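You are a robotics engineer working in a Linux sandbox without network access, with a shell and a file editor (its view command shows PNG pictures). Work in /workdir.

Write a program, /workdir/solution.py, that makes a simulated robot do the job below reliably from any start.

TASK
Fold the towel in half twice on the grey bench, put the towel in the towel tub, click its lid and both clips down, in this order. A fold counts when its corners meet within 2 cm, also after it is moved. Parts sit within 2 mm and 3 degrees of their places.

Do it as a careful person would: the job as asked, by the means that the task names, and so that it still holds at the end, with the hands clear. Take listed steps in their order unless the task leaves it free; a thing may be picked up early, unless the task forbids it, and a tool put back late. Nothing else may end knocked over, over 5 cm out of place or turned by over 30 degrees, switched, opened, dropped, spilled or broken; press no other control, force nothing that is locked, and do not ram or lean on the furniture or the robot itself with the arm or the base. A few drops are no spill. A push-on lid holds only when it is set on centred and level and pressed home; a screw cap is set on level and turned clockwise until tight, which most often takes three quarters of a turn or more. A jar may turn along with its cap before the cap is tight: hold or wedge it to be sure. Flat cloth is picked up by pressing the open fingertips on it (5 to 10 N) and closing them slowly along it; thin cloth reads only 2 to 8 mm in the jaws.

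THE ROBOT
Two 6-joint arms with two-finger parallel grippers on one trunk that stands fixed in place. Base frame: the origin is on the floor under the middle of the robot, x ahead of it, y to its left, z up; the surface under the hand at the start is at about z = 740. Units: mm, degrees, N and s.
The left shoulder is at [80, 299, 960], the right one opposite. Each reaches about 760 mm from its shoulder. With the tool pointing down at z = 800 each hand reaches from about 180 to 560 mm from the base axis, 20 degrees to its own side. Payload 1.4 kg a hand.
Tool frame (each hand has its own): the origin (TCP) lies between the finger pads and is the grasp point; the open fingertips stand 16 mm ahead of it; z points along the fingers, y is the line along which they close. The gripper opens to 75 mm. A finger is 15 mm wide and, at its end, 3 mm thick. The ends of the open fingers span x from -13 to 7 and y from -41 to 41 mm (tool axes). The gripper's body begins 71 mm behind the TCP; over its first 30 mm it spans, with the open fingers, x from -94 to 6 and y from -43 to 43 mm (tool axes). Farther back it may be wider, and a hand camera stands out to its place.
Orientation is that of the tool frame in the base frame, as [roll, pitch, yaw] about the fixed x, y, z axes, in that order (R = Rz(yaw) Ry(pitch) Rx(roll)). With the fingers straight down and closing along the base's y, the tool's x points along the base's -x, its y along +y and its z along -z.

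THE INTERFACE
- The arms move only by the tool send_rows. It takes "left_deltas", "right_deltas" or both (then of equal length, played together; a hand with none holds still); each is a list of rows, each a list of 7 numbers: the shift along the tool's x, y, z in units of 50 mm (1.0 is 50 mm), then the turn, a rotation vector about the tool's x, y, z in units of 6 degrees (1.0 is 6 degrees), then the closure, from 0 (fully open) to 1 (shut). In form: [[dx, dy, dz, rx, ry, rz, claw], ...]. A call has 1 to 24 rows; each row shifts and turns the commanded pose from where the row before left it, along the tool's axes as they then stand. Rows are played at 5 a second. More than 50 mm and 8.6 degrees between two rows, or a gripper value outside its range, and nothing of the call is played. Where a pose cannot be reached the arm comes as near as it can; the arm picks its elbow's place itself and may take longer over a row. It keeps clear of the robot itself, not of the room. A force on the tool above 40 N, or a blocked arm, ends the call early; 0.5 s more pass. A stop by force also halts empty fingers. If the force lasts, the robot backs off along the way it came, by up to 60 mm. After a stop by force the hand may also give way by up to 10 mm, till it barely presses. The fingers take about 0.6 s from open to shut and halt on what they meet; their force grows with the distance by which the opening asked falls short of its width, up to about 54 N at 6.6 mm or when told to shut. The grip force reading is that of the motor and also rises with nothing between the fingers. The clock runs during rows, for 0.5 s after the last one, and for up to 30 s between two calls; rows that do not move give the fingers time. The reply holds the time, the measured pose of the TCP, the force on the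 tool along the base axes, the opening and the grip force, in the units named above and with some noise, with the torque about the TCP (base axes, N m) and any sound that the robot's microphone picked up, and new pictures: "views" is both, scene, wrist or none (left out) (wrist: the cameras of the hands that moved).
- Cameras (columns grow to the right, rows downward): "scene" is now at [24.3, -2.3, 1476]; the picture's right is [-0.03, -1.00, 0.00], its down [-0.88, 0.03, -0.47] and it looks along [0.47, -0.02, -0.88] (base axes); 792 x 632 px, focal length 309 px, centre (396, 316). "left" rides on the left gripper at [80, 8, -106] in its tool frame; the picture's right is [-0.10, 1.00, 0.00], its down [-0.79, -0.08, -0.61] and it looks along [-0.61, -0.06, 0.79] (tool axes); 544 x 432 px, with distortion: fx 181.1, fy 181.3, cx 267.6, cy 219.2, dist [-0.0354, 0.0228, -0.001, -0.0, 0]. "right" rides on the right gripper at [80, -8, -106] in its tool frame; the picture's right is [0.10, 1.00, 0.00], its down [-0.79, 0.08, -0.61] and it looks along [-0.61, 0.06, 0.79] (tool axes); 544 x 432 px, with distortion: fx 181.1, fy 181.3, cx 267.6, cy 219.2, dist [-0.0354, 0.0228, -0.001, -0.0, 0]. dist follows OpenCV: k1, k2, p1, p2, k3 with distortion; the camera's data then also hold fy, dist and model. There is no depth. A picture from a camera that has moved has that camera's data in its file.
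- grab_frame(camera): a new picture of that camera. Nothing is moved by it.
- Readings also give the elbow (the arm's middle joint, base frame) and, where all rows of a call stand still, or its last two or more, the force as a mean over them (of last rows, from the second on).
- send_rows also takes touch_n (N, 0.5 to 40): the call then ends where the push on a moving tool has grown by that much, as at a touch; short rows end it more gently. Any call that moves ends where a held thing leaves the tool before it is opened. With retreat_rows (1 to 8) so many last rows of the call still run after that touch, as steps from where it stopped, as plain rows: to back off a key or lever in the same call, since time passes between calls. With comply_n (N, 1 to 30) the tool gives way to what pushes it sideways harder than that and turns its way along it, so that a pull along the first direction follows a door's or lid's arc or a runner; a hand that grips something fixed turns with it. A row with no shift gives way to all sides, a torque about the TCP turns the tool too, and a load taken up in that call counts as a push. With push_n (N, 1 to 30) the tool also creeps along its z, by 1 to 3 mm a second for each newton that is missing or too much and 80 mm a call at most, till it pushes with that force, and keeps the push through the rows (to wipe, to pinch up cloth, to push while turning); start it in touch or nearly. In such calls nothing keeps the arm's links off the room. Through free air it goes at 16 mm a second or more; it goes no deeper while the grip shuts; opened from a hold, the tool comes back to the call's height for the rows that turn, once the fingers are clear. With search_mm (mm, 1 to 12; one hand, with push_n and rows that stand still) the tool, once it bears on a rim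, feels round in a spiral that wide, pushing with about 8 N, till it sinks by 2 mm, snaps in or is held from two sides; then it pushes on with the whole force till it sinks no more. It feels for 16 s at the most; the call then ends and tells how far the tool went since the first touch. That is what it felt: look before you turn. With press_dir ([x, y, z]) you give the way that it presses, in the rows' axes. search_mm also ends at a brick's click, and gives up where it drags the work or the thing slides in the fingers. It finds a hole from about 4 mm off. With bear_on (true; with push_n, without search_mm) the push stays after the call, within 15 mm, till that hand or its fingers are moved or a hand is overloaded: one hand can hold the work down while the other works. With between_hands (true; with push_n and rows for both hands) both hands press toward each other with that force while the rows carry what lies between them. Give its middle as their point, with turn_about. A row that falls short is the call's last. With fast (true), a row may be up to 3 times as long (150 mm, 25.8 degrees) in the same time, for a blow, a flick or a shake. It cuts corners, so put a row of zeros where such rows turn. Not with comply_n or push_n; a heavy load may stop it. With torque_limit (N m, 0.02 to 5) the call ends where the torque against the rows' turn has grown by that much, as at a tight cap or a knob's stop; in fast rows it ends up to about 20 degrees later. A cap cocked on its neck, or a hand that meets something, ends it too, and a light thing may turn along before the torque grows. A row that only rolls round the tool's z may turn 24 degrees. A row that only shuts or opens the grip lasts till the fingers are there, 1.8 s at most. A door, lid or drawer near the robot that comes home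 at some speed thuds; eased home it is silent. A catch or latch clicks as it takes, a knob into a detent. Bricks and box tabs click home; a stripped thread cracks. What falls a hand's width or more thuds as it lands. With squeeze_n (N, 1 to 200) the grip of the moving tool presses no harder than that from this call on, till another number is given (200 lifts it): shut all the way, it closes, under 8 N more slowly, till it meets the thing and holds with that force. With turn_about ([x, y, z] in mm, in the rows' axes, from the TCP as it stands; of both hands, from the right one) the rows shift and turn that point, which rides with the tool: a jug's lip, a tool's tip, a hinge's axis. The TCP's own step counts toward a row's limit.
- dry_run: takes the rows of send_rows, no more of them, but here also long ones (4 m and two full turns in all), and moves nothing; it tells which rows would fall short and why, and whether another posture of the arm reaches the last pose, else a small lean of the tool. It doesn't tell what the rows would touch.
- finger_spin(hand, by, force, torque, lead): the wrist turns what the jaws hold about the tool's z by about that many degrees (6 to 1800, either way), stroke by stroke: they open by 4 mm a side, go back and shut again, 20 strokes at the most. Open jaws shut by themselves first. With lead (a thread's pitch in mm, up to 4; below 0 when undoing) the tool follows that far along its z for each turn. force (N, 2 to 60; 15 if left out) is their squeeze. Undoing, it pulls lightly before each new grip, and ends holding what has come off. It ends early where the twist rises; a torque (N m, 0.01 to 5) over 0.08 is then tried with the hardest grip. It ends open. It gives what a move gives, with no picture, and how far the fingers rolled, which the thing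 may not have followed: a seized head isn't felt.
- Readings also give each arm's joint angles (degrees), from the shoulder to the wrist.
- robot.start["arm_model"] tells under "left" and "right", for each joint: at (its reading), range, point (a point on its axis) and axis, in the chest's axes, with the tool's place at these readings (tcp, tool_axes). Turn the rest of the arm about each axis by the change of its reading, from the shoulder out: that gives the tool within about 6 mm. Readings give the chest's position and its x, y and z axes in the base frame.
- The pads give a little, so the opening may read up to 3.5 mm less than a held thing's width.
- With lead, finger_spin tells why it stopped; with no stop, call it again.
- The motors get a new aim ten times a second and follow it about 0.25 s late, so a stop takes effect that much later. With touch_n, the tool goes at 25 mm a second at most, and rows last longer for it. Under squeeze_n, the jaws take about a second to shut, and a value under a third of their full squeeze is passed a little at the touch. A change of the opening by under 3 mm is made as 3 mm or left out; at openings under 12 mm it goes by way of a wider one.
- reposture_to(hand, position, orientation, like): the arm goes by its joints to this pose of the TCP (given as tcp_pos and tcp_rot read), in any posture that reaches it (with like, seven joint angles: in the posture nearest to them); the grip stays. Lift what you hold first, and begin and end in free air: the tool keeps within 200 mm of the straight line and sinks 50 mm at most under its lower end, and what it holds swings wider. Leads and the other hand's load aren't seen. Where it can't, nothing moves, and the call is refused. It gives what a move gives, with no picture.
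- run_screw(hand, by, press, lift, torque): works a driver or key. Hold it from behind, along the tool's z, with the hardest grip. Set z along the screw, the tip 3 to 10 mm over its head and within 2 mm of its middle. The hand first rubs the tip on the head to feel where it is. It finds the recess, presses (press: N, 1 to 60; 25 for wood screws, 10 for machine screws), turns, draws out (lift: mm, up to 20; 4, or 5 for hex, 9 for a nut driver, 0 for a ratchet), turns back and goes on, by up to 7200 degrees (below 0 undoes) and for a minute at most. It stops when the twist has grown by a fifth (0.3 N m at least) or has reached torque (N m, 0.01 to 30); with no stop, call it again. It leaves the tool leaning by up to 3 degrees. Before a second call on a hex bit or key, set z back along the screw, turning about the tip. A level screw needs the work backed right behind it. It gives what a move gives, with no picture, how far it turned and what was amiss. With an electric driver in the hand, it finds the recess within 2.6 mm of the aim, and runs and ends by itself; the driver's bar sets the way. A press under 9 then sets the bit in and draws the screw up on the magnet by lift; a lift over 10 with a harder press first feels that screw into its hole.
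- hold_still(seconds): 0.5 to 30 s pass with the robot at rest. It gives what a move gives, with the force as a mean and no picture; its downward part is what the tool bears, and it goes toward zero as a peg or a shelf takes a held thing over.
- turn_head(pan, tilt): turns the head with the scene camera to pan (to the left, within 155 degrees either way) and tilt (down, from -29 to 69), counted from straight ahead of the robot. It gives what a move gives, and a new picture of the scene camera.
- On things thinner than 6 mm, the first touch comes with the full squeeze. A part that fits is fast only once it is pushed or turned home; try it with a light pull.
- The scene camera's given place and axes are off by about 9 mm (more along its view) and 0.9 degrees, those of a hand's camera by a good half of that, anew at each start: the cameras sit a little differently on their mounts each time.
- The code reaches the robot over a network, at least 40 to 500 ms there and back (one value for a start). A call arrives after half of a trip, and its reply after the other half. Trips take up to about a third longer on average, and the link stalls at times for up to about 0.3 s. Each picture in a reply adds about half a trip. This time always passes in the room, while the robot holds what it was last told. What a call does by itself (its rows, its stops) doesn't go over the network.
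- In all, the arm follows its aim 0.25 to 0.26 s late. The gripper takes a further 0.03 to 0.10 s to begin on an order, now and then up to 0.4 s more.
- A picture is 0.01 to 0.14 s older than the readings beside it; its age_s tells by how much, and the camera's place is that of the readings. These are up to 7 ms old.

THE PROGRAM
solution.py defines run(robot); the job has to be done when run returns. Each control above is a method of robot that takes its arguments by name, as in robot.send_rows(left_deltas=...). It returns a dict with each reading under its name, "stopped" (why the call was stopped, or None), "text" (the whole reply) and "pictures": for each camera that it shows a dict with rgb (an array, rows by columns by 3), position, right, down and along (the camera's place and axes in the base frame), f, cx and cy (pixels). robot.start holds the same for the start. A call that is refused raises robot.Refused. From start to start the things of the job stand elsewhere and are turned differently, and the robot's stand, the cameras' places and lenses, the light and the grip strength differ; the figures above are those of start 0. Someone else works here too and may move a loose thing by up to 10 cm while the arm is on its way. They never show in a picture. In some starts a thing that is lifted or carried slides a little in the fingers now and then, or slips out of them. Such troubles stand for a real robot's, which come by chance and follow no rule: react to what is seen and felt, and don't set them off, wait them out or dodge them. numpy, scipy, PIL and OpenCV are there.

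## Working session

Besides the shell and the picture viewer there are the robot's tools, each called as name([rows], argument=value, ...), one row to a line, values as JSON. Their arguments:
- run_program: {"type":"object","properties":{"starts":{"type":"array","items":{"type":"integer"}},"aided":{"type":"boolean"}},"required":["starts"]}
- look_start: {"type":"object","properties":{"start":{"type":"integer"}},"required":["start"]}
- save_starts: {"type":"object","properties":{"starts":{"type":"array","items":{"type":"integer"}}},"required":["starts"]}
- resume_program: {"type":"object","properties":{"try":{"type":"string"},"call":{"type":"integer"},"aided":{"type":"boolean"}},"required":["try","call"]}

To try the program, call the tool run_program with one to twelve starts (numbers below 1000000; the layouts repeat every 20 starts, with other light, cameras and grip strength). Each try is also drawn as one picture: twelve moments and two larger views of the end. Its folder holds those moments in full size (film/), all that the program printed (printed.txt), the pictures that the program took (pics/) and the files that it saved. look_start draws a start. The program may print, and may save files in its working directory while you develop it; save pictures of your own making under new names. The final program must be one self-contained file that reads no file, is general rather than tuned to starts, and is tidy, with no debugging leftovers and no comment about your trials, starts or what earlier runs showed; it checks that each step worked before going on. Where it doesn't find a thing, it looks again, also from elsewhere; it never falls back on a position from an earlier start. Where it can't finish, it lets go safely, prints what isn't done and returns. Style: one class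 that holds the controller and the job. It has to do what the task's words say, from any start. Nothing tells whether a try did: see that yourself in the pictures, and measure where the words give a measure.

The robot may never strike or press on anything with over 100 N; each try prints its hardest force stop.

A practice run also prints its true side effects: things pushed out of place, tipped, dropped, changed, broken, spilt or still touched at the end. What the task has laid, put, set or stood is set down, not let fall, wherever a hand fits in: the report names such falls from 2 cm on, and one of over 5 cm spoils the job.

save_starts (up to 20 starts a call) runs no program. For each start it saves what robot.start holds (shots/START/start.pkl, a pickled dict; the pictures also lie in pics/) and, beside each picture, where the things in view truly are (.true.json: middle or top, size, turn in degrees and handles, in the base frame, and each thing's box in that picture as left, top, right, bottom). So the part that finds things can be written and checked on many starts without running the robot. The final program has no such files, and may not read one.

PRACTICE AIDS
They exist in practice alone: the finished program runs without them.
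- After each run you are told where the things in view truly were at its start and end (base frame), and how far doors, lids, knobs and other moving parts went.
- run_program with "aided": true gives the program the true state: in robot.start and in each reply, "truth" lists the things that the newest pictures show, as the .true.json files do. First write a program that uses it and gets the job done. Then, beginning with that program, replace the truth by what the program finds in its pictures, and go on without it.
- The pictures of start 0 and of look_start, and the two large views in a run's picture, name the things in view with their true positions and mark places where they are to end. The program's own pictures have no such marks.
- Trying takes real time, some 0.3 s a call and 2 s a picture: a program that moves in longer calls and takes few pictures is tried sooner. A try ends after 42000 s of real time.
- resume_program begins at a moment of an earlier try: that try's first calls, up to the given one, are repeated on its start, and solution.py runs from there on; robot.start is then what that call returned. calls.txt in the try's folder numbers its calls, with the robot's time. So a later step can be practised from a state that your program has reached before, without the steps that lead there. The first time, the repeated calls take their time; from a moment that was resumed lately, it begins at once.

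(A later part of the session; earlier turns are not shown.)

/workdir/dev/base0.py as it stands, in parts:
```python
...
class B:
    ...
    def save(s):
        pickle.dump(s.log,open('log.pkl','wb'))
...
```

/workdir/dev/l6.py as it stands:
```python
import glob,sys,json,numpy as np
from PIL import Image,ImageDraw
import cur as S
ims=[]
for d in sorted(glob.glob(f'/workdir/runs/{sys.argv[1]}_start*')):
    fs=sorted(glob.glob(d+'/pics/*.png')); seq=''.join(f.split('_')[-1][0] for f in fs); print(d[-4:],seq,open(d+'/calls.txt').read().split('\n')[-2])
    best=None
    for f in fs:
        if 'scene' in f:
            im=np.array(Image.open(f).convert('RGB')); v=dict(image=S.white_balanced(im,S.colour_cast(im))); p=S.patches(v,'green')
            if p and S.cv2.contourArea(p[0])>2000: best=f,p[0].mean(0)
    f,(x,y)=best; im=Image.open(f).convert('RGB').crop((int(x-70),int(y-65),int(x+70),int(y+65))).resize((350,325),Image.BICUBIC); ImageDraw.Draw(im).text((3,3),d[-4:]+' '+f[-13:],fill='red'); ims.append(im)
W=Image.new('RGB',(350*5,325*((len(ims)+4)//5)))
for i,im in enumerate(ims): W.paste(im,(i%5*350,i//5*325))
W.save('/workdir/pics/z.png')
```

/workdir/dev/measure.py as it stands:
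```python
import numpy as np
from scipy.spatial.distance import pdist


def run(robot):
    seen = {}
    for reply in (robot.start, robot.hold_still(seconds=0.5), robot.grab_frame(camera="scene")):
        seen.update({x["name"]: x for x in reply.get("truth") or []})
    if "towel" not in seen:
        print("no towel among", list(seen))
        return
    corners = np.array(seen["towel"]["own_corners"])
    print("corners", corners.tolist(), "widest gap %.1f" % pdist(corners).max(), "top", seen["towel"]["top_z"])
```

run_program(starts=[9210,9231,9252,9273,9294,9315,9336,9357,9378,9399])

```text
start 9210: the program ran to its end; ended at 265 s after 112 calls; force stops 0; side effects: none; picture: runs/130_start9210/film.png
truly, at the start (base frame, mm): towel middle [401.0, -167.0, 742.0], its own corners [[258.0, -343.0, 743.0], [539.0, -343.0, 741.0], [550.0, 8.0, 741.0], [255.0, 10.0, 741.0]], 93% lying open; grey bench top [469.0, 300.0, 740.0], turned -90.0 degrees; towel tub top [584.0, 193.0, 744.0], turned 93.0 degrees; towel tub middle [584.0, 193.0, 769.0], turned 93.0 degrees; blue tub lid middle [340.0, 162.0, 758.0], turned -87.0 degrees; crumpled t-shirt middle [372.0, 495.0, 770.0], its own corners (two of the hem, then the upper outer ends) [[295.0, 515.0, 742.0], [361.0, 466.0, 744.0], [360.0, 409.0, 741.0], [317.0, 584.0, 741.0]], the middle of its top edge [471.0, 470.0, 749.0], 18% lying open; left tub clip middle [334.0, 294.0, 754.0], turned to 99.9 degrees (shut 0.0, open 100.0); right tub clip middle [347.0, 30.0, 754.0], turned to 99.9 degrees (shut 0.0, open 100.0); folded orange t-shirt middle [372.0, 785.0, 771.0], turned -89.0 degrees; folded orange t-shirt middle [381.0, 778.0, 750.0], turned -91.0 degrees
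truly, at the end (base frame, mm): grey bench top [469.0, 300.0, 740.0], turned -90.0 degrees; towel tub middle [569.0, 187.0, 769.0], turned 93.0 degrees; blue tub lid middle [569.0, 187.0, 808.0], turned -87.0 degrees; crumpled t-shirt middle [372.0, 495.0, 770.0], its own corners (two of the hem, then the upper outer ends) [[295.0, 515.0, 742.0], [361.0, 466.0, 744.0], [360.0, 409.0, 741.0], [317.0, 584.0, 741.0]], the middle of its top edge [471.0, 470.0, 749.0], 18% lying open; folded orange t-shirt middle [372.0, 785.0, 771.0], turned -89.0 degrees; folded orange t-shirt middle [381.0, 778.0, 750.0], turned -91.0 degrees; left tub clip middle [562.0, 307.0, 785.0], turned to -0.0 degrees (shut 0.0, open 100.0)
truly, parts that move: left tub clip turns from 0 (shut) to 100 (open) degrees: 99.9 at the start, -0 to 99.9 on the way, -0 at the end; right tub clip turns from 0 (shut) to 100 (open) degrees: 99.9 at the start, -0 to 99.9 on the way, -0 at the end
The towel lies folded in the tub, and the lid and both clips are down.

start 9231: the program ran to its end; ended at 308 s after 136 calls; force stops 0; side effects: none; picture: runs/130_start9231/film.png
truly, at the start (base frame, mm): towel middle [461.0, -158.0, 742.0], its own corners [[324.0, -340.0, 743.0], [605.0, -330.0, 741.0], [604.0, 22.0, 741.0], [309.0, 13.0, 741.0]], 94% lying open; grey bench top [519.0, 300.0, 740.0], turned -90.0 degrees; towel tub top [653.0, 190.0, 744.0], turned -9.0 degrees; towel tub middle [653.0, 190.0, 769.0], turned -9.0 degrees; blue tub lid middle [387.0, 178.0, 758.0], turned -91.0 degrees; right tub clip middle [384.0, 46.0, 754.0], turned to 99.9 degrees (shut 0.0, open 100.0); left tub clip middle [389.0, 311.0, 754.0], turned to 99.9 degrees (shut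 0.0, open 100.0); crumpled t-shirt middle [422.0, 495.0, 770.0], its own corners (two of the hem, then the upper outer ends) [[345.0, 515.0, 742.0], [411.0, 466.0, 744.0], [410.0, 409.0, 741.0], [367.0, 584.0, 741.0]], the middle of its top edge [521.0, 470.0, 749.0], 18% lying open
truly, at the end (base frame, mm): grey bench top [519.0, 300.0, 740.0], turned -90.0 degrees; towel tub middle [648.0, 178.0, 769.0], turned -10.0 degrees; blue tub lid middle [648.0, 178.0, 808.0], turned -10.0 degrees; crumpled t-shirt middle [422.0, 495.0, 770.0], its own corners (two of the hem, then the upper outer ends) [[345.0, 515.0, 742.0], [411.0, 466.0, 744.0], [410.0, 409.0, 741.0], [367.0, 584.0, 741.0]], the middle of its top edge [521.0, 470.0, 749.0], 18% lying open; folded orange t-shirt middle [422.0, 785.0, 771.0], turned -89.0 degrees; folded orange t-shirt middle [431.0, 778.0, 750.0], turned -91.0 degrees
truly, parts that move: right tub clip turns from 0 (shut) to 100 (open) degrees: 99.9 at the start, -0 to 99.9 on the way, -0 at the end; left tub clip turns from 0 (shut) to 100 (open) degrees: 99.9 at the start, -0 to 99.9 on the way, -0 at the end; mailer right front ear turns from 90 (shut) to 0 (open) degrees: -0 at the start, -0 to -0 on the way, -0 at the end; mailer front wall turns from 90 (shut) to 0 (open) degrees: 0 at the start, 0 to 0 on the way, 0 at the end
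The towel lies folded in the tub, and the lid and both clips are down.

start 9252: the program ran to its end; ended at 338 s after 129 calls; force stops 0; side effects: none; picture: runs/130_start9252/film.png
truly, at the start (base frame, mm): towel middle [360.0, -105.0, 742.0], its own corners [[204.0, -270.0, 743.0], [483.0, -292.0, 741.0], [522.0, 57.0, 741.0], [228.0, 82.0, 741.0]], 94% lying open; grey bench top [469.0, 350.0, 740.0], turned -90.0 degrees; towel tub top [602.0, 313.0, 744.0], turned -81.0 degrees; towel tub middle [602.0, 313.0, 769.0], turned -81.0 degrees; blue tub lid middle [350.0, 229.0, 758.0], turned -92.0 degrees; right tub clip middle [345.0, 97.0, 754.0], turned to 99.9 degrees (shut 0.0, open 100.0); crumpled t-shirt middle [372.0, 545.0, 770.0], its own corners (two of the hem, then the upper outer ends) [[295.0, 565.0, 742.0], [361.0, 516.0, 744.0], [360.0, 459.0, 741.0], [317.0, 634.0, 741.0]], the middle of its top edge [471.0, 520.0, 749.0], 18% lying open; left tub clip middle [355.0, 362.0, 754.0], turned to 99.9 degrees (shut 0.0, open 100.0); folded orange t-shirt middle [372.0, 835.0, 771.0], turned -89.0 degrees; folded orange t-shirt middle [381.0, 828.0, 750.0], turned -91.0 degrees
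truly, at the end (base frame, mm): grey bench top [469.0, 350.0, 740.0], turned -90.0 degrees; towel tub middle [586.0, 316.0, 769.0], turned -81.0 degrees; blue tub lid middle [586.0, 316.0, 808.0], turned -81.0 degrees; crumpled t-shirt middle [372.0, 545.0, 770.0], its own corners (two of the hem, then the upper outer ends) [[295.0, 565.0, 742.0], [361.0, 516.0, 744.0], [360.0, 459.0, 741.0], [317.0, 634.0, 741.0]], the middle of its top edge [471.0, 520.0, 749.0], 18% lying open; folded orange t-shirt middle [372.0, 835.0, 771.0], turned -89.0 degrees; folded orange t-shirt middle [381.0, 828.0, 750.0], turned -91.0 degrees; left tub clip middle [566.0, 435.0, 785.0], turned to -0.0 degrees (shut 0.0, open 100.0)
truly, parts that move: right tub clip turns from 0 (shut) to 100 (open) degrees: 99.9 at the start, -0 to 99.9 on the way, -0 at the end; left tub clip turns from 0 (shut) to 100 (open) degrees: 99.9 at the start, -0 to 99.9 on the way, -0 at the end
The towel lies folded in the tub, and the lid and both clips are down.

start 9273: the program ran to its end; ended at 739 s after 270 calls; force stops 0; side effects: none; picture: runs/130_start9273/film.png
truly, at the start (base frame, mm): towel middle [405.0, -31.0, 742.0], its own corners [[252.0, -199.0, 743.0], [532.0, -215.0, 741.0], [564.0, 135.0, 741.0], [270.0, 153.0, 741.0]], 94% lying open; grey bench top [519.0, 400.0, 740.0], turned -90.0 degrees; towel tub top [643.0, 328.0, 744.0], turned -7.0 degrees; towel tub middle [643.0, 328.0, 769.0], turned -7.0 degrees; blue tub lid middle [387.0, 296.0, 758.0], turned -92.0 degrees; left tub clip middle [392.0, 428.0, 754.0], turned to 99.9 degrees (shut 0.0, open 100.0); right tub clip middle [382.0, 163.0, 754.0], turned to 99.9 degrees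 (shut 0.0, open 100.0); crumpled t-shirt middle [422.0, 595.0, 770.0], its own corners (two of the hem, then the upper outer ends) [[345.0, 615.0, 742.0], [411.0, 566.0, 744.0], [410.0, 509.0, 741.0], [367.0, 684.0, 741.0]], the middle of its top edge [521.0, 570.0, 749.0], 18% lying open
truly, at the end (base frame, mm): grey bench top [519.0, 400.0, 740.0], turned -90.0 degrees; towel tub middle [618.0, 326.0, 769.0], turned -6.0 degrees; blue tub lid middle [618.0, 326.0, 808.0], turned -6.0 degrees; crumpled t-shirt middle [422.0, 595.0, 770.0], its own corners (two of the hem, then the upper outer ends) [[345.0, 615.0, 742.0], [411.0, 566.0, 744.0], [410.0, 509.0, 741.0], [367.0, 684.0, 741.0]], the middle of its top edge [521.0, 570.0, 749.0], 18% lying open; left tub clip middle [498.0, 337.0, 785.0], turned to -0.0 degrees (shut 0.0, open 100.0); folded orange t-shirt middle [422.0, 885.0, 771.0], turned -89.0 degrees; folded orange t-shirt middle [431.0, 878.0, 750.0], turned -91.0 degrees
truly, parts that move: left tub clip turns from 0 (shut) to 100 (open) degrees: 99.9 at the start, -0 to 99.9 on the way, -0 at the end; right tub clip turns from 0 (shut) to 100 (open) degrees: 99.9 at the start, -0 to 99.9 on the way, -0 at the end; mailer front wall turns from 90 (shut) to 0 (open) degrees: 0 at the start, 0 to 0 on the way, 0 at the end
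The towel lies folded in the tub, and the lid and both clips are down.

start 9294: the program ran to its end; ended at 325 s after 139 calls; force stops 0; side effects: none; picture: runs/130_start9294/film.png
truly, at the start (base frame, mm): towel middle [414.0, -149.0, 742.0], its own corners [[266.0, -321.0, 743.0], [546.0, -330.0, 741.0], [569.0, 21.0, 741.0], [274.0, 32.0, 741.0]], 94% lying open; grey bench top [519.0, 300.0, 740.0], turned -90.0 degrees; towel tub top [643.0, 203.0, 744.0], turned -171.0 degrees; towel tub middle [643.0, 203.0, 769.0], turned -171.0 degrees; blue tub lid middle [380.0, 209.0, 758.0], turned -91.0 degrees; right tub clip middle [378.0, 76.0, 754.0], turned to 99.9 degrees (shut 0.0, open 100.0); left tub clip middle [383.0, 341.0, 754.0], turned to 99.9 degrees (shut 0.0, open 100.0); crumpled t-shirt middle [422.0, 495.0, 770.0], its own corners (two of the hem, then the upper outer ends) [[345.0, 515.0, 742.0], [411.0, 466.0, 744.0], [410.0, 409.0, 741.0], [367.0, 584.0, 741.0]], the middle of its top edge [521.0, 470.0, 749.0], 18% lying open
truly, at the end (base frame, mm): grey bench top [519.0, 300.0, 740.0], turned -90.0 degrees; towel tub middle [630.0, 201.0, 769.0], turned -171.0 degrees; blue tub lid middle [630.0, 201.0, 808.0], turned 9.0 degrees; crumpled t-shirt middle [422.0, 495.0, 770.0], its own corners (two of the hem, then the upper outer ends) [[345.0, 515.0, 742.0], [411.0, 466.0, 744.0], [410.0, 409.0, 741.0], [367.0, 584.0, 741.0]], the middle of its top edge [521.0, 470.0, 749.0], 18% lying open; folded orange t-shirt middle [422.0, 785.0, 771.0], turned -89.0 degrees; folded orange t-shirt middle [431.0, 778.0, 750.0], turned -91.0 degrees
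truly, parts that move: right tub clip turns from 0 (shut) to 100 (open) degrees: 99.9 at the start, -0 to 99.9 on the way, -0 at the end; left tub clip turns from 0 (shut) to 100 (open) degrees: 99.9 at the start, -0 to 99.9 on the way, -0 at the end; mailer front wall turns from 90 (shut) to 0 (open) degrees: 0 at the start, 0 to 0 on the way, 0 at the end
The towel lies folded in the tub, and the lid and both clips are down.

start 9315: the program ran to its end; ended at 288 s after 120 calls; force stops 0; side effects: none; picture: runs/130_start9315/film.png
truly, at the start (base frame, mm): towel middle [518.0, -155.0, 742.0], its own corners [[375.0, -332.0, 743.0], [656.0, -332.0, 741.0], [667.0, 20.0, 741.0], [372.0, 21.0, 741.0]], 94% lying open; grey bench top [569.0, 300.0, 740.0], turned -90.0 degrees; towel tub top [696.0, 251.0, 744.0], turned 6.0 degrees; towel tub middle [696.0, 251.0, 769.0], turned 6.0 degrees; blue tub lid middle [429.0, 185.0, 758.0], turned -84.0 degrees; left tub clip middle [416.0, 316.0, 754.0], turned to 99.9 degrees (shut 0.0, open 100.0); right tub clip middle [442.0, 53.0, 754.0], turned to 99.9 degrees (shut 0.0, open 100.0); crumpled t-shirt middle [472.0, 495.0, 770.0], its own corners (two of the hem, then the upper outer ends) [[395.0, 515.0, 742.0], [461.0, 466.0, 744.0], [460.0, 409.0, 741.0], [417.0, 584.0, 741.0]], the middle of its top edge [571.0, 470.0, 749.0], 18% lying open
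truly, at the end (base frame, mm): grey bench top [569.0, 300.0, 740.0], turned -90.0 degrees; towel tub middle [688.0, 250.0, 769.0], turned 6.0 degrees; blue tub lid middle [688.0, 250.0, 808.0], turned 6.0 degrees; crumpled t-shirt middle [472.0, 495.0, 770.0], its own corners (two of the hem, then the upper outer ends) [[395.0, 515.0, 742.0], [461.0, 466.0, 744.0], [460.0, 409.0, 741.0], [417.0, 584.0, 741.0]], the middle of its top edge [571.0, 470.0, 749.0], 18% lying open; folded orange t-shirt middle [472.0, 785.0, 771.0], turned -89.0 degrees; folded orange t-shirt middle [481.0, 778.0, 750.0], turned -91.0 degrees
truly, parts that move: left tub clip turns from 0 (shut) to 100 (open) degrees: 99.9 at the start, -0 to 99.9 on the way, -0 at the end; right tub clip turns from 0 (shut) to 100 (open) degrees: 99.9 at the start, -0 to 99.9 on the way, -0 at the end; mailer right front ear turns from 90 (shut) to 0 (open) degrees: -0 at the start, -0 to -0 on the way, -0 at the end; mailer front wall turns from 90 (shut) to 0 (open) degrees: 0 at the start, 0 to 0 on the way, 0 at the end
The towel lies folded in the tub, and the lid and both clips are down.

start 9336: the program ran to its end; ended at 272 s after 116 calls; force stops 0; side effects: none; picture: runs/130_start9336/film.png
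truly, at the start (base frame, mm): towel middle [395.0, -116.0, 742.0], its own corners [[253.0, -294.0, 743.0], [534.0, -292.0, 741.0], [543.0, 59.0, 741.0], [248.0, 59.0, 741.0]], 93% lying open; grey bench top [469.0, 350.0, 740.0], turned -90.0 degrees; towel tub top [600.0, 267.0, 744.0], turned -85.0 degrees; towel tub middle [600.0, 267.0, 769.0], turned -85.0 degrees; blue tub lid middle [336.0, 231.0, 758.0], turned 84.0 degrees; left tub clip middle [322.0, 99.0, 754.0], turned to 99.8 degrees (shut 0.0, open 100.0); right tub clip middle [350.0, 363.0, 754.0], turned to 99.8 degrees (shut 0.0, open 100.0); crumpled t-shirt middle [372.0, 545.0, 770.0], its own corners (two of the hem, then the upper outer ends) [[295.0, 565.0, 742.0], [361.0, 516.0, 744.0], [360.0, 459.0, 741.0], [317.0, 634.0, 741.0]], the middle of its top edge [471.0, 520.0, 749.0], 18% lying open
truly, at the end (base frame, mm): grey bench top [469.0, 350.0, 740.0], turned -90.0 degrees; towel tub middle [587.0, 270.0, 769.0], turned -84.0 degrees; blue tub lid middle [587.0, 270.0, 808.0], turned 96.0 degrees; crumpled t-shirt middle [372.0, 545.0, 770.0], its own corners (two of the hem, then the upper outer ends) [[295.0, 565.0, 742.0], [361.0, 516.0, 744.0], [360.0, 459.0, 741.0], [317.0, 634.0, 741.0]], the middle of its top edge [471.0, 520.0, 749.0], 18% lying open; folded orange t-shirt middle [372.0, 835.0, 771.0], turned -89.0 degrees; folded orange t-shirt middle [381.0, 828.0, 750.0], turned -91.0 degrees; right tub clip middle [575.0, 390.0, 785.0], turned to -0.0 degrees (shut 0.0, open 100.0)
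truly, parts that move: left tub clip turns from 0 (shut) to 100 (open) degrees: 99.8 at the start, -0 to 99.8 on the way, -0 at the end; right tub clip turns from 0 (shut) to 100 (open) degrees: 99.8 at the start, -0 to 99.8 on the way, -0 at the end
The towel lies folded in the tub, and the lid and both clips are down.

start 9357: the program ran to its end; ended at 280 s after 113 calls; force stops 0; side effects: none; picture: runs/130_start9357/film.png
truly, at the start (base frame, mm): towel middle [428.0, -167.0, 742.0], its own corners [[268.0, -328.0, 743.0], [547.0, -357.0, 741.0], [594.0, -9.0, 741.0], [301.0, 23.0, 741.0]], 94% lying open; grey bench top [469.0, 250.0, 740.0], turned -90.0 degrees; towel tub top [607.0, 186.0, 744.0], turned -84.0 degrees; towel tub middle [607.0, 186.0, 769.0], turned -84.0 degrees; blue tub lid middle [346.0, 156.0, 758.0], turned -89.0 degrees; right tub clip middle [349.0, 23.0, 754.0], turned to 99.9 degrees (shut 0.0, open 100.0); crumpled t-shirt middle [372.0, 445.0, 770.0], its own corners (two of the hem, then the upper outer ends) [[295.0, 465.0, 742.0], [361.0, 416.0, 744.0], [360.0, 359.0, 741.0], [317.0, 534.0, 741.0]], the middle of its top edge [471.0, 420.0, 749.0], 18% lying open; left tub clip middle [343.0, 288.0, 754.0], turned to 99.9 degrees (shut 0.0, open 100.0); folded orange t-shirt middle [372.0, 735.0, 771.0], turned -89.0 degrees; folded orange t-shirt middle [381.0, 728.0, 750.0], turned -91.0 degrees
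truly, at the end (base frame, mm): grey bench top [469.0, 250.0, 740.0], turned -90.0 degrees; towel tub middle [595.0, 184.0, 769.0], turned -83.0 degrees; blue tub lid middle [595.0, 184.0, 808.0], turned -83.0 degrees; crumpled t-shirt middle [372.0, 445.0, 770.0], its own corners (two of the hem, then the upper outer ends) [[295.0, 465.0, 742.0], [361.0, 416.0, 744.0], [360.0, 359.0, 741.0], [317.0, 534.0, 741.0]], the middle of its top edge [471.0, 420.0, 749.0], 18% lying open; folded orange t-shirt middle [372.0, 735.0, 771.0], turned -89.0 degrees; folded orange t-shirt middle [381.0, 728.0, 750.0], turned -91.0 degrees
truly, parts that move: right tub clip turns from 0 (shut) to 100 (open) degrees: 99.9 at the start, -0 to 99.9 on the way, -0 at the end; left tub clip turns from 0 (shut) to 100 (open) degrees: 99.9 at the start, -0 to 99.9 on the way, -0 at the end
The towel lies folded in the tub, and the lid and both clips are down.

start 9378: the program ran to its end; ended at 267 s after 115 calls; force stops 0; side effects: none; picture: runs/130_start9378/film.png
truly, at the start (base frame, mm): towel middle [460.0, -4.0, 742.0], its own corners [[305.0, -170.0, 743.0], [585.0, -190.0, 741.0], [621.0, 160.0, 741.0], [327.0, 182.0, 741.0]], 94% lying open; grey bench top [519.0, 450.0, 740.0], turned -90.0 degrees; towel tub top [646.0, 409.0, 744.0], turned -101.0 degrees; towel tub middle [646.0, 409.0, 769.0], turned -101.0 degrees; blue tub lid middle [390.0, 349.0, 758.0], turned -89.0 degrees; right tub clip middle [392.0, 216.0, 754.0], turned to 99.9 degrees (shut 0.0, open 100.0); left tub clip middle [388.0, 482.0, 754.0], turned to 99.9 degrees (shut 0.0, open 100.0); crumpled t-shirt middle [422.0, 645.0, 770.0], its own corners (two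 of the hem, then the upper outer ends) [[345.0, 665.0, 742.0], [411.0, 616.0, 744.0], [410.0, 559.0, 741.0], [367.0, 734.0, 741.0]], the middle of its top edge [521.0, 620.0, 749.0], 18% lying open
truly, at the end (base frame, mm): grey bench top [519.0, 450.0, 740.0], turned -90.0 degrees; towel tub middle [644.0, 403.0, 769.0], turned -101.0 degrees; blue tub lid middle [644.0, 403.0, 808.0], turned -101.0 degrees; crumpled t-shirt middle [422.0, 645.0, 770.0], its own corners (two of the hem, then the upper outer ends) [[345.0, 665.0, 742.0], [411.0, 616.0, 744.0], [410.0, 559.0, 741.0], [367.0, 734.0, 741.0]], the middle of its top edge [521.0, 620.0, 749.0], 18% lying open
truly, parts that move: right tub clip turns from 0 (shut) to 100 (open) degrees: 99.9 at the start, -0 to 99.9 on the way, -0 at the end; left tub clip turns from 0 (shut) to 100 (open) degrees: 99.9 at the start, -0 to 99.9 on the way, -0 at the end; mailer front wall turns from 90 (shut) to 0 (open) degrees: 0 at the start, 0 to 0 on the way, 0 at the end
The towel lies folded in the tub, and the lid and both clips are down.

start 9399: the program ran to its end; ended at 314 s after 116 calls; force stops 0; side effects: none; picture: runs/130_start9399/film.png
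truly, at the start (base frame, mm): towel middle [370.0, -190.0, 742.0], its own corners [[233.0, -372.0, 743.0], [513.0, -362.0, 741.0], [513.0, -11.0, 741.0], [218.0, -19.0, 741.0]], 94% lying open; grey bench top [469.0, 250.0, 740.0], turned -90.0 degrees; towel tub top [620.0, 154.0, 744.0], turned -92.0 degrees; towel tub middle [620.0, 154.0, 769.0], turned -92.0 degrees; blue tub lid middle [355.0, 149.0, 758.0], turned -92.0 degrees; right tub clip middle [351.0, 17.0, 754.0], turned to 99.9 degrees (shut 0.0, open 100.0); left tub clip middle [359.0, 282.0, 754.0], turned to 99.9 degrees (shut 0.0, open 100.0); crumpled t-shirt middle [372.0, 445.0, 770.0], its own corners (two of the hem, then the upper outer ends) [[295.0, 465.0, 742.0], [361.0, 416.0, 744.0], [360.0, 359.0, 741.0], [317.0, 534.0, 741.0]], the middle of its top edge [471.0, 420.0, 749.0], 18% lying open
truly, at the end (base frame, mm): grey bench top [469.0, 250.0, 740.0], turned -90.0 degrees; towel tub middle [610.0, 154.0, 769.0], turned -92.0 degrees; blue tub lid middle [610.0, 154.0, 808.0], turned -92.0 degrees; crumpled t-shirt middle [372.0, 445.0, 770.0], its own corners (two of the hem, then the upper outer ends) [[295.0, 465.0, 742.0], [361.0, 416.0, 744.0], [360.0, 359.0, 741.0], [317.0, 534.0, 741.0]], the middle of its top edge [471.0, 420.0, 749.0], 18% lying open; folded orange t-shirt middle [372.0, 735.0, 771.0], turned -89.0 degrees; folded orange t-shirt middle [381.0, 728.0, 750.0], turned -91.0 degrees
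truly, parts that move: right tub clip turns from 0 (shut) to 100 (open) degrees: 99.9 at the start, -0 to 99.9 on the way, -0 at the end; left tub clip turns from 0 (shut) to 100 (open) degrees: 99.9 at the start, -0 to 99.9 on the way, -0 at the end
The towel lies folded in the tub, and the lid and both clips are down.
```

```bash
cd /workdir/dev; python3 - <<'E'
from PIL import Image, ImageDraw
d='/workdir/runs/119_start9063/pics/'
fs=['061_scene','063_left','078_left','080_scene','082_scene','088_scene','090_left','095_scene','096_scene']
W=Image.new('RGB',(544*3,432*3))
for i,f in enumerate(fs):
    im=Image.open(d+f+'.png').convert('RGB')
    if 'scene' in f: im=im.crop((170,110,590,444))
    im=im.resize((544,432)); ImageDraw.Draw(im).text((4,4),f,fill='red'); W.paste(im,(i%3*544,i//3*432))
W.save('/workdir/pics/z9063.png')
E
sed -n 420,560p job.py
```

```text
        self.carry_hems(way(0, (-15, 70, -30), (-95, 160, -15)) + hanging + way(Y * -6, *approach), hold=1)
        miss = np.clip(np.nan_to_num(see_corner() - reach), (-5, -14, 0), (7, 16, 0))
        shift = miss * (0.55, 1, 0) - Y * (LAYER_CREEP + np.clip(raised, -4, 6) / 2)
        self.carry_hems(way(shift, *landing), hold=1)
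        self.move(16, right=[dict(opening=16), dict(opening=30), {}, *way(shift, (8, 30, -20), (14, 60, -20))])
        self.layers, self.hems = 4, (middle + axes @ (goal + Y * depth), turn + 180)

    def turn_packet(self):
        """Turn the twice folded towel half round, so that its hems come to the bench's end."""
        for _ in range(4):
            middle, turn = self.see_folded(), self.hems[1]
            if abs(turn) < 15:
                return
            self.slide_folded(middle, (middle[0], PACKET_LENGTH / 2 - OVERHANG[4]), 10 + turn / 2, 10 - turn / 2)
            self.hems = np.array([middle[0], -OVERHANG[4], 0]), 0
        raise RuntimeError("cannot turn the folded towel")

    def take_packet(self):
        """Take up the twice folded towel by its hems, and let it hang.

        The hand leans over on the way up, so that the loose corners do not both droop to the same side."""
        x, (_, depth, _) = self.take_hems()
        self.drape = PACKET_LENGTH - depth
        self.carry_hems(self.hem_way((x, 22, 80, 10), (x, 90, 155, -25), (x, 120, self.drape + 30, -35),
                                     (x, 90, self.drape + 85, -35), (x, 90, self.drape + 85, 0)))

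    def look_past_packet(self):
        """Take the hanging towel aside, and find the tub anew."""
        self.move(22, 6, hold=1, right=self.hem_way((TOWEL_REACH, -40, self.drape + 85, 0)))
        self.look_for("tub")

    def lay_packet(self):
        """Set the hanging towel's fold down at one end of the tub and draw the rest down toward the other.

        The hand leans well over as the fold lands, since a bend at the fingers shifts one half along the other.
        It rises a little before the jaws open wide, to keep them off the tub."""

        def at(along, height, lean):
            rim, R = self.tub_pose()
            yaw = wrapped(heading(R[:, 1]) - 45, 180) + 45
            p = over(rim + toward(yaw - 90) * along + toward(yaw) * (HEM_GRIP[4] - 5), height)
            return dict(p=p, R=facing(yaw, self.hem_tilt, -lean))

        drape, end = self.drape, 105 - self.drape
        self.move(22, 6, hold=2, right=at(55, drape + 85, 12))
        if not self.refine(self.view("scene"), ("tub",), (3, 2, 1.5), 0.35):
            self.look_past_packet()
            self.move(22, 6, hold=2, right=at(55, drape + 85, 12))
        self.carry_hems([at(56, drape + 42, 36), at(92, drape + 18, 45), at(90, drape + 6, 45), at(35, drape - 30, 44),
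                         at(end + 40, 80, 37), at(end + 11, 40, 34), at(end + 4, 24, 28), at(end, 13, 20)], 14)
        self.move(12, right=[dict(opening=14), {}, at(end - 3, 21, 16), {}, {}, dict(opening=22), dict(opening=30), {},
                             at(end - 8, 33, 18), at(end - 14, 60, 20), at(end - 14, 100, 20)])

    # ---- The tub ----

    def take_tub(self):
        """Grip the tub's left wall."""

        def at_wall(height, inward=0):
            rim, R = self.tub_pose()
            yaw = wrapped(heading(R[:, 0]), 90)
            half = np.abs(toward(yaw + 90) @ R[:, :2]) @ TUB_RIM[:2] / 2
            p = rim + toward(yaw + 90) * half - toward(yaw) * 30 - Z * 24
            return dict(p=p + Z * height - toward(yaw + 90) * inward,
                        R=self.attitude("left", [p, p + Z * 100], yaw, 15))

        for _ in range(4):
            self.travel(left=dict(at_wall(100, 60), opening=45))
            if self.refine(self.view("left"), ("tub",), (14, 8, 4, 2), 0.35):
                self.move(20, hold=1, left=[at_wall(50), at_wall(10), at_wall(0), {}, dict(opening=0)])
                if EMPTY < self.opening("left") < 10:
                    return
            self.release("left")
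            self.park("left")
            self.look_for("tub", "lid")
        raise RuntimeError("cannot grip the tub")

    def fetch_tub(self):
        """Slide the held tub round the lid to where both hands reach it."""
        (rim, R), (tip, hand_R), taken = self.tub_pose(), self.pose("left"), self.lid_outline()
        turn = turned(Z * wrapped(self.bench[1] - heading(R[:, 0]), 90))
        half = np.abs(turned(Z * -self.bench[1]) @ turn @ R)[:2, :2] @ (CLIP_PIVOT[0], TUB_RIM[1] / 2 + 2)
        x, inset, _ = self.place_of(rim)
        lane = max(x - 8, min(x + 8, taken[:, 0].max() + half[0] + 8))
        goal = (max(380, self.homes["lid"][0][0] + 10),
                max(half[1] + 10, min(taken[:, 1].min() - half[1] - 20, self.place_of(Y * -60)[1])))
        self.move(18, 4, hold=1, left=[dict(p=self.spot(*place, TUB_HEIGHT) + turn @ (tip - rim), R=turn @ hand_R)
                                       for place in ((lane, inset - 50), (lane, goal[1]), goal)])
        new_tip, new_R = self.pose("left")
        turn = turned(Z * turn_of(new_R @ hand_R.T)[2])
        self.suppose("tub", (*(new_tip + turn @ (rim - tip))[:2], heading(turn @ R[:, 0])), (8, 8, 4))
        self.release("left", opening=30, lift=100)
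        seen = self.refine(self.view("left"), ("tub",), (18, 10, 4, 2), 0.3)
        self.park("left")
        if not (seen and self.refine(self.view("scene"), ("tub",), (3, 2, 1.5), 0.35)):
            self.look_past_packet()

    def pack(self):
        """Put the folded towel in the tub."""
        self.turn_packet()
        self.slide_to_edge(OVERHANG[4])
        self.look_for("tub", "lid")
        self.take_tub()
        self.take_packet()
        self.fetch_tub()
        self.lay_packet()
        self.park("right")
        view = self.view("scene")
        self.suppose("tub", self.state[self.slots["tub"]], (6, 6, 3))
        if not self.refine(view, ("tub",), (4, 2, 1.5), 0.55):
            self.look_for("tub")
        rim, R = self.tub_pose()
        if not (np.abs((self.see_towel(view, 12) - rim) @ R)[:, :2] < np.array(TUB_RIM[:2]) / 2 + 8).all():
            raise RuntimeError("the towel does not lie inside the tub")

    # ---- The lid ----

    def lid_turn(self, R):
        """The turn, mostly none or a quarter to the left, that brings the lid in line with these axes."""
        return wrapped(heading(R[:, 0]) - heading(self.lid_pose()[1][:, 0]) - 45, 180) + 45

    def take_handle(self, yaw, goal, goal_R):
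        """Grip the lid's handle with the hand's heading nearest to yaw, tilted so that it can bring it to the goal."""
        there = self.attitude("left", [over(goal, SEAT + HANDLE_GRIP + 30)], yaw + self.lid_turn(goal_R), 20)
        tilt = np.degrees(np.arccos(-there[2, 2]))
        for height in (110, 0):
            lid, lid_R = self.lid_pose()
            quarters = round((yaw - heading(lid_R[:, 0])) / 90)
            p, R = lid + lid_R[:, 2] * HANDLE_GRIP, lid_R @ facing(90 * quarters, tilt)
            if height:
                self.travel(left=dict(p=p + Z * height, R=R, opening=FULL_OPENING if quarters % 2 else 45))
                if not self.refine(self.view("left"), ("lid",), (14, 8, 4, 2)):
                    return False
        self.move(20, left=[dict(p=p + Z * 35, R=R), dict(p=p + Z * 10), dict(p=p), {}, {}, dict(opening=0)])
        tip, R = self.pose("left")
        self.grip = R.T @ (lid - tip), R.T @ lid_R
        if self.opening("left") > 10 and self.see_held_lid("left"):
            return np.linalg.norm(self.grip[0]) < HANDLE_GRIP + 8
        return False

    def see_held_lid(self, *cameras):
```

View /workdir/pics/z9063.png

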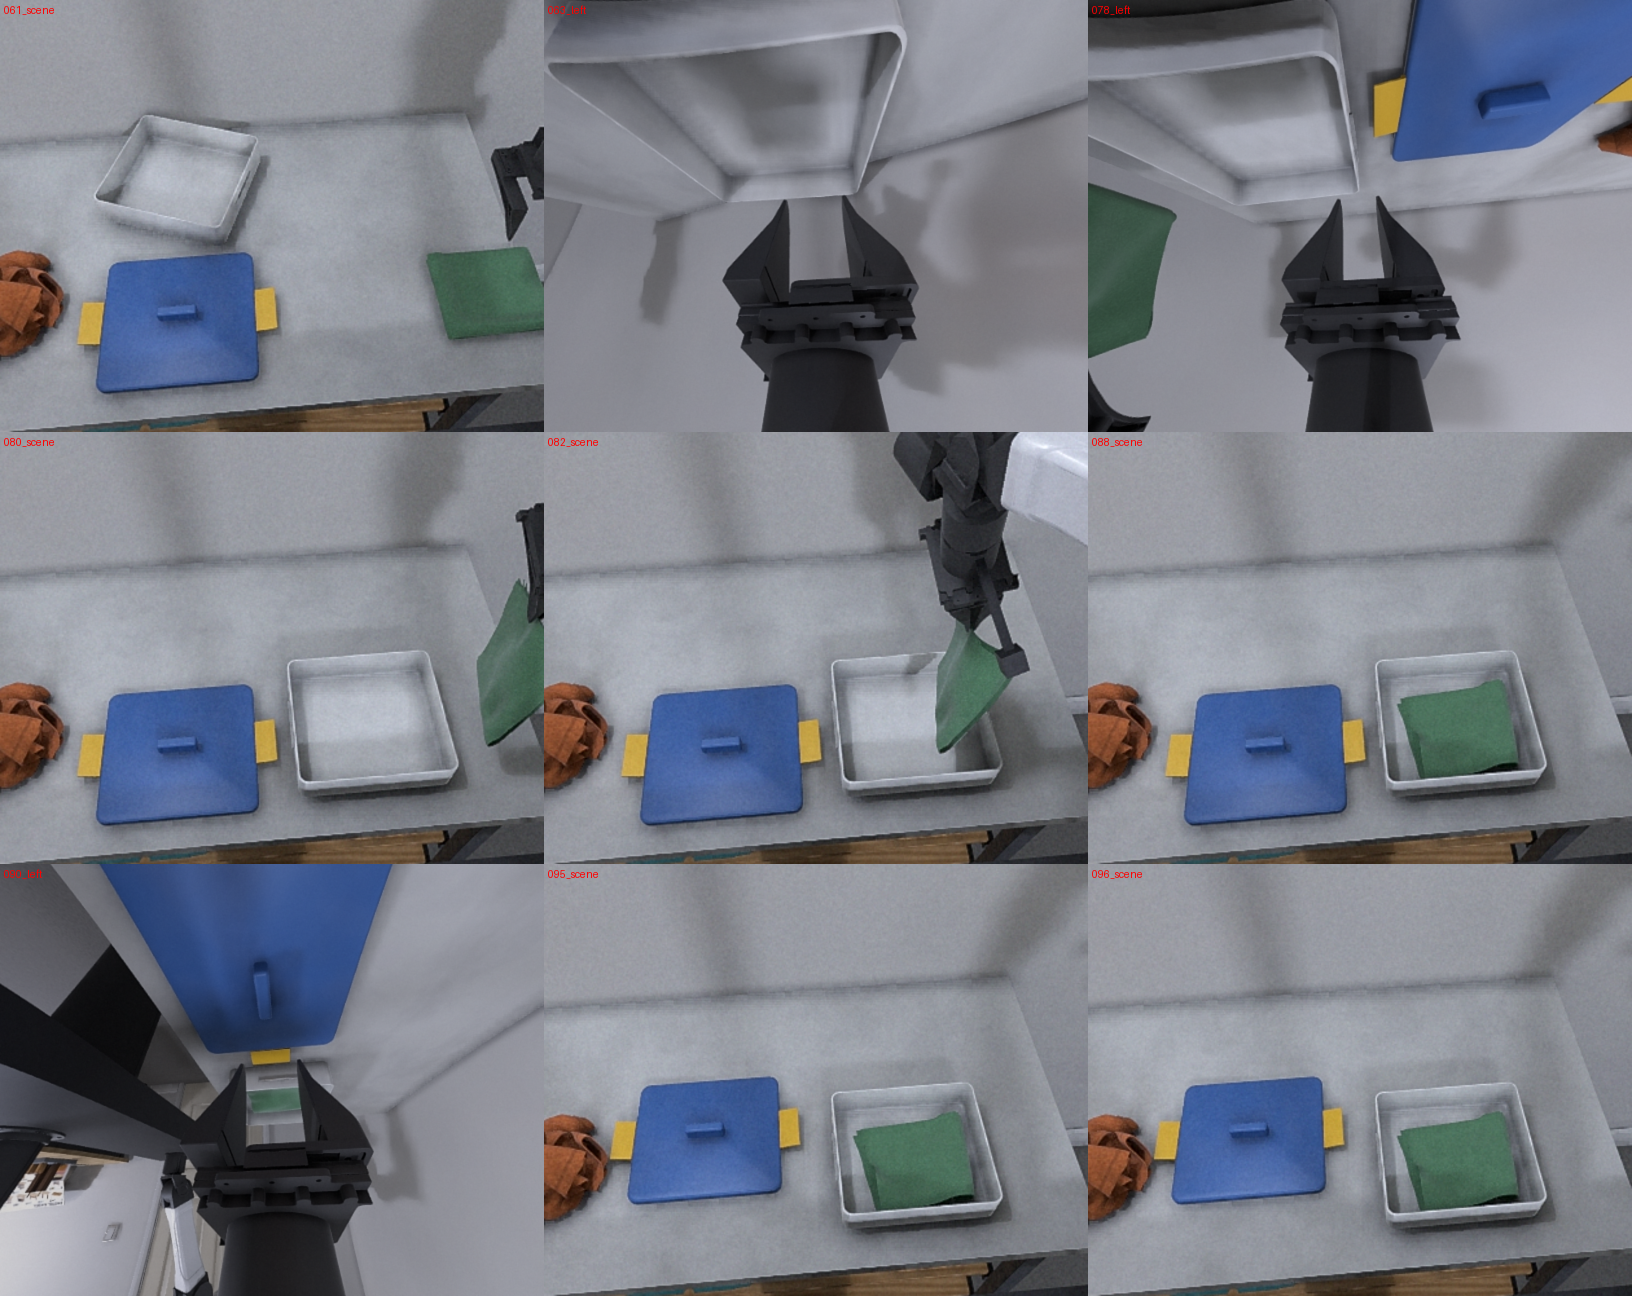

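```bash
cd /workdir/dev; python3 l6.py 130; cp measure.py ../solution.py
```

```text
9210 lrsslrlrlrlrrrrrrrsllssslllslslslllrlll 112 265.1 s send_rows
9231 lrsslrlrlrlrlrlllllrrrrrrrrsllssslllslslslllrlll 136 308.0 s send_rows
9252 lrsslrlrlrllrrrrrrrrrrrrsllssslllslslslllrlll 129 337.4 s send_rows
9273 lrsslrlrlrlrlllrllrlrlrllrlrlrrlrllrlrrlrllrlrlrlrlrllrlrlrllrllrlrlrllrrrrrrrrrrrrrrrsllssslllslslslllrlll 270 738.7 s send_rows
9294 lrsslrlrlrllllrllrlrrlrrrrrrrsllssslllslslslllrlll 139 324.6 s send_rows
9315 lrsslrlrlrlrrlrrrrrrrsllssslllslslslllrlll 120 287.6 s send_rows
9336 lrsslrlrlrllrrrrrrrsllssslllslslslllrlll 116 272.2 s send_rows
9357 lrsslrlrlrlrrrrrrrsllssslllslslslllrlll 113 279.9 s send_rows
9378 lrsslrlrlrlrrrrrrrsllssslllslslslllrlll 115 267.3 s send_rows
9399 lrsslrlrlrlrlrrrrrrrsllssslllslslslllrlll 116 313.9 s send_rows
```

View /workdir/pics/z.png

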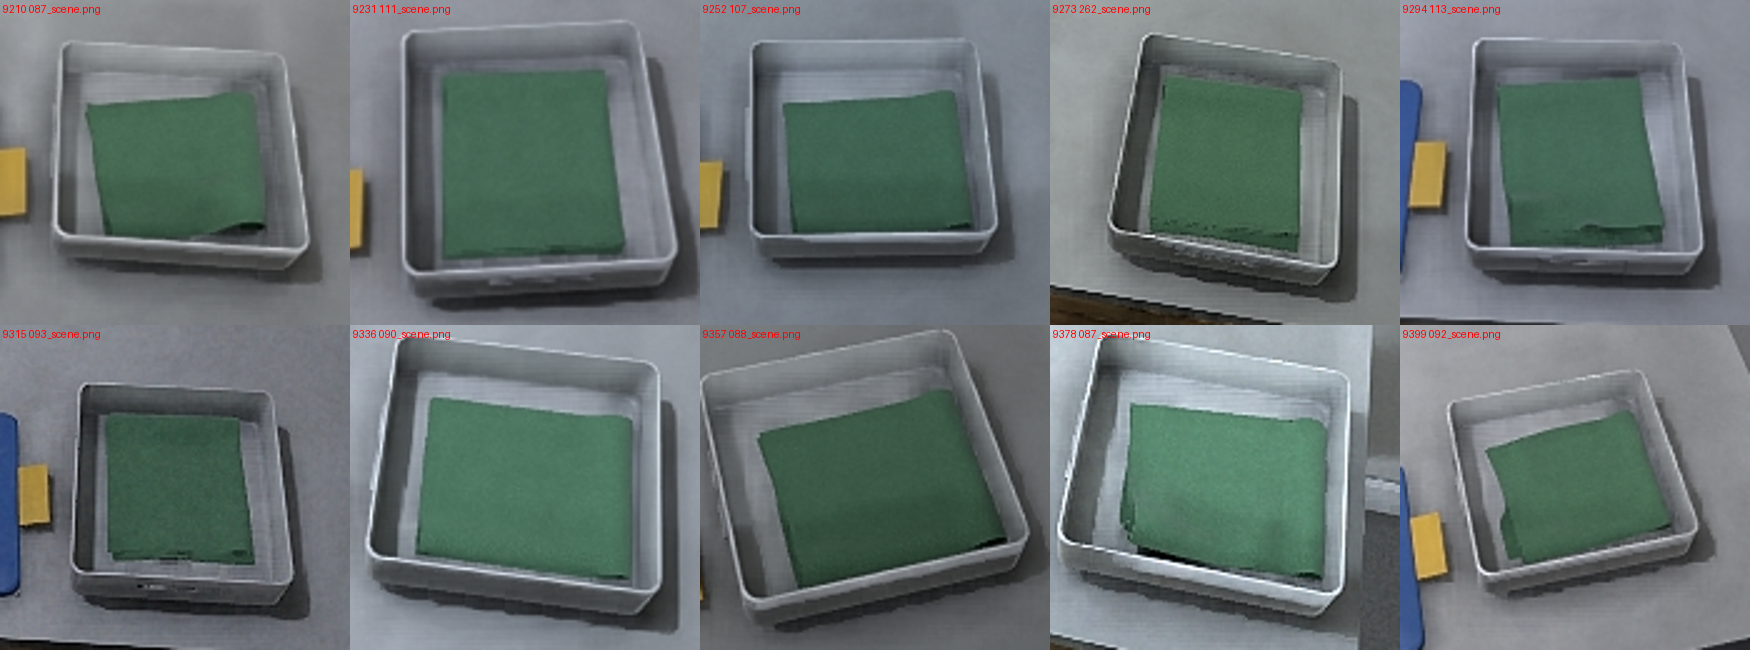

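View /workdir/runs/130_start9273/film.png

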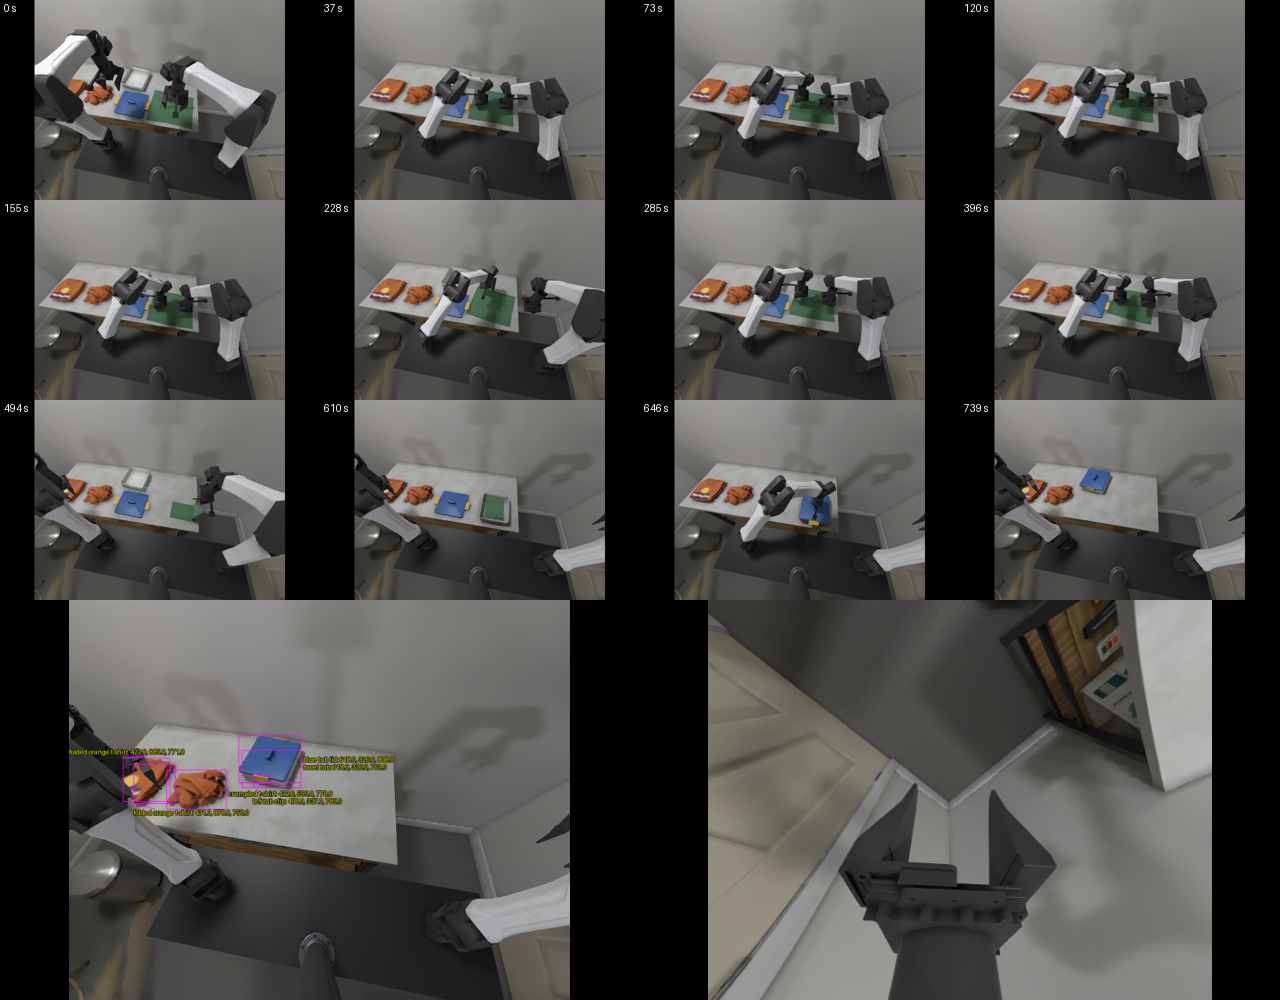

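resume_program(try="130_start9273", call=270, aided=true)

```text
start 9273: the program ran to its end; ended at 741 s after 2 calls; force stops 0; side effects: none; picture: runs/131_start9273/film.png
truly, at the start (base frame, mm): towel middle [405.0, -31.0, 742.0], its own corners [[252.0, -199.0, 743.0], [532.0, -215.0, 741.0], [564.0, 135.0, 741.0], [270.0, 153.0, 741.0]], 94% lying open; grey bench top [519.0, 400.0, 740.0], turned -90.0 degrees; towel tub top [643.0, 328.0, 744.0], turned -7.0 degrees; towel tub middle [643.0, 328.0, 769.0], turned -7.0 degrees; blue tub lid middle [387.0, 296.0, 758.0], turned -92.0 degrees; left tub clip middle [392.0, 428.0, 754.0], turned to 99.9 degrees (shut 0.0, open 100.0); right tub clip middle [382.0, 163.0, 754.0], turned to 99.9 degrees (shut 0.0, open 100.0); crumpled t-shirt middle [422.0, 595.0, 770.0], its own corners (two of the hem, then the upper outer ends) [[345.0, 615.0, 742.0], [411.0, 566.0, 744.0], [410.0, 509.0, 741.0], [367.0, 684.0, 741.0]], the middle of its top edge [521.0, 570.0, 749.0], 18% lying open
truly, at the end (base frame, mm): towel middle [625.0, 325.0, 747.0], its own corners [[539.0, 400.0, 749.0], [538.0, 398.0, 745.0], [551.0, 401.0, 751.0], [548.0, 400.0, 749.0]], 26% lying open; grey bench top [519.0, 400.0, 740.0], turned -90.0 degrees; towel tub top [618.0, 326.0, 744.0], turned -6.0 degrees; towel tub middle [618.0, 326.0, 769.0], turned -6.0 degrees; blue tub lid middle [618.0, 326.0, 808.0], turned -6.0 degrees; crumpled t-shirt middle [422.0, 595.0, 770.0], its own corners (two of the hem, then the upper outer ends) [[345.0, 615.0, 742.0], [411.0, 566.0, 744.0], [410.0, 509.0, 741.0], [367.0, 684.0, 741.0]], the middle of its top edge [521.0, 570.0, 749.0], 18% lying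 open; left tub clip middle [498.0, 337.0, 785.0], turned to -0.0 degrees (shut 0.0, open 100.0); folded orange t-shirt middle [422.0, 885.0, 771.0], turned -89.0 degrees; folded orange t-shirt middle [431.0, 878.0, 750.0], turned -91.0 degrees
truly, parts that move: left tub clip turns from 0 (shut) to 100 (open) degrees: 99.9 at the start, -0 to 99.9 on the way, -0 at the end; right tub clip turns from 0 (shut) to 100 (open) degrees: 99.9 at the start, -0 to 99.9 on the way, -0 at the end; mailer front wall turns from 90 (shut) to 0 (open) degrees: 0 at the start, 0 to 0 on the way, 0 at the end
corners [[539.0, 400.0, 749.0], [538.0, 398.0, 745.0], [551.0, 401.0, 751.0], [548.0, 400.0, 749.0]] widest gap 14.6 top 761.0
```

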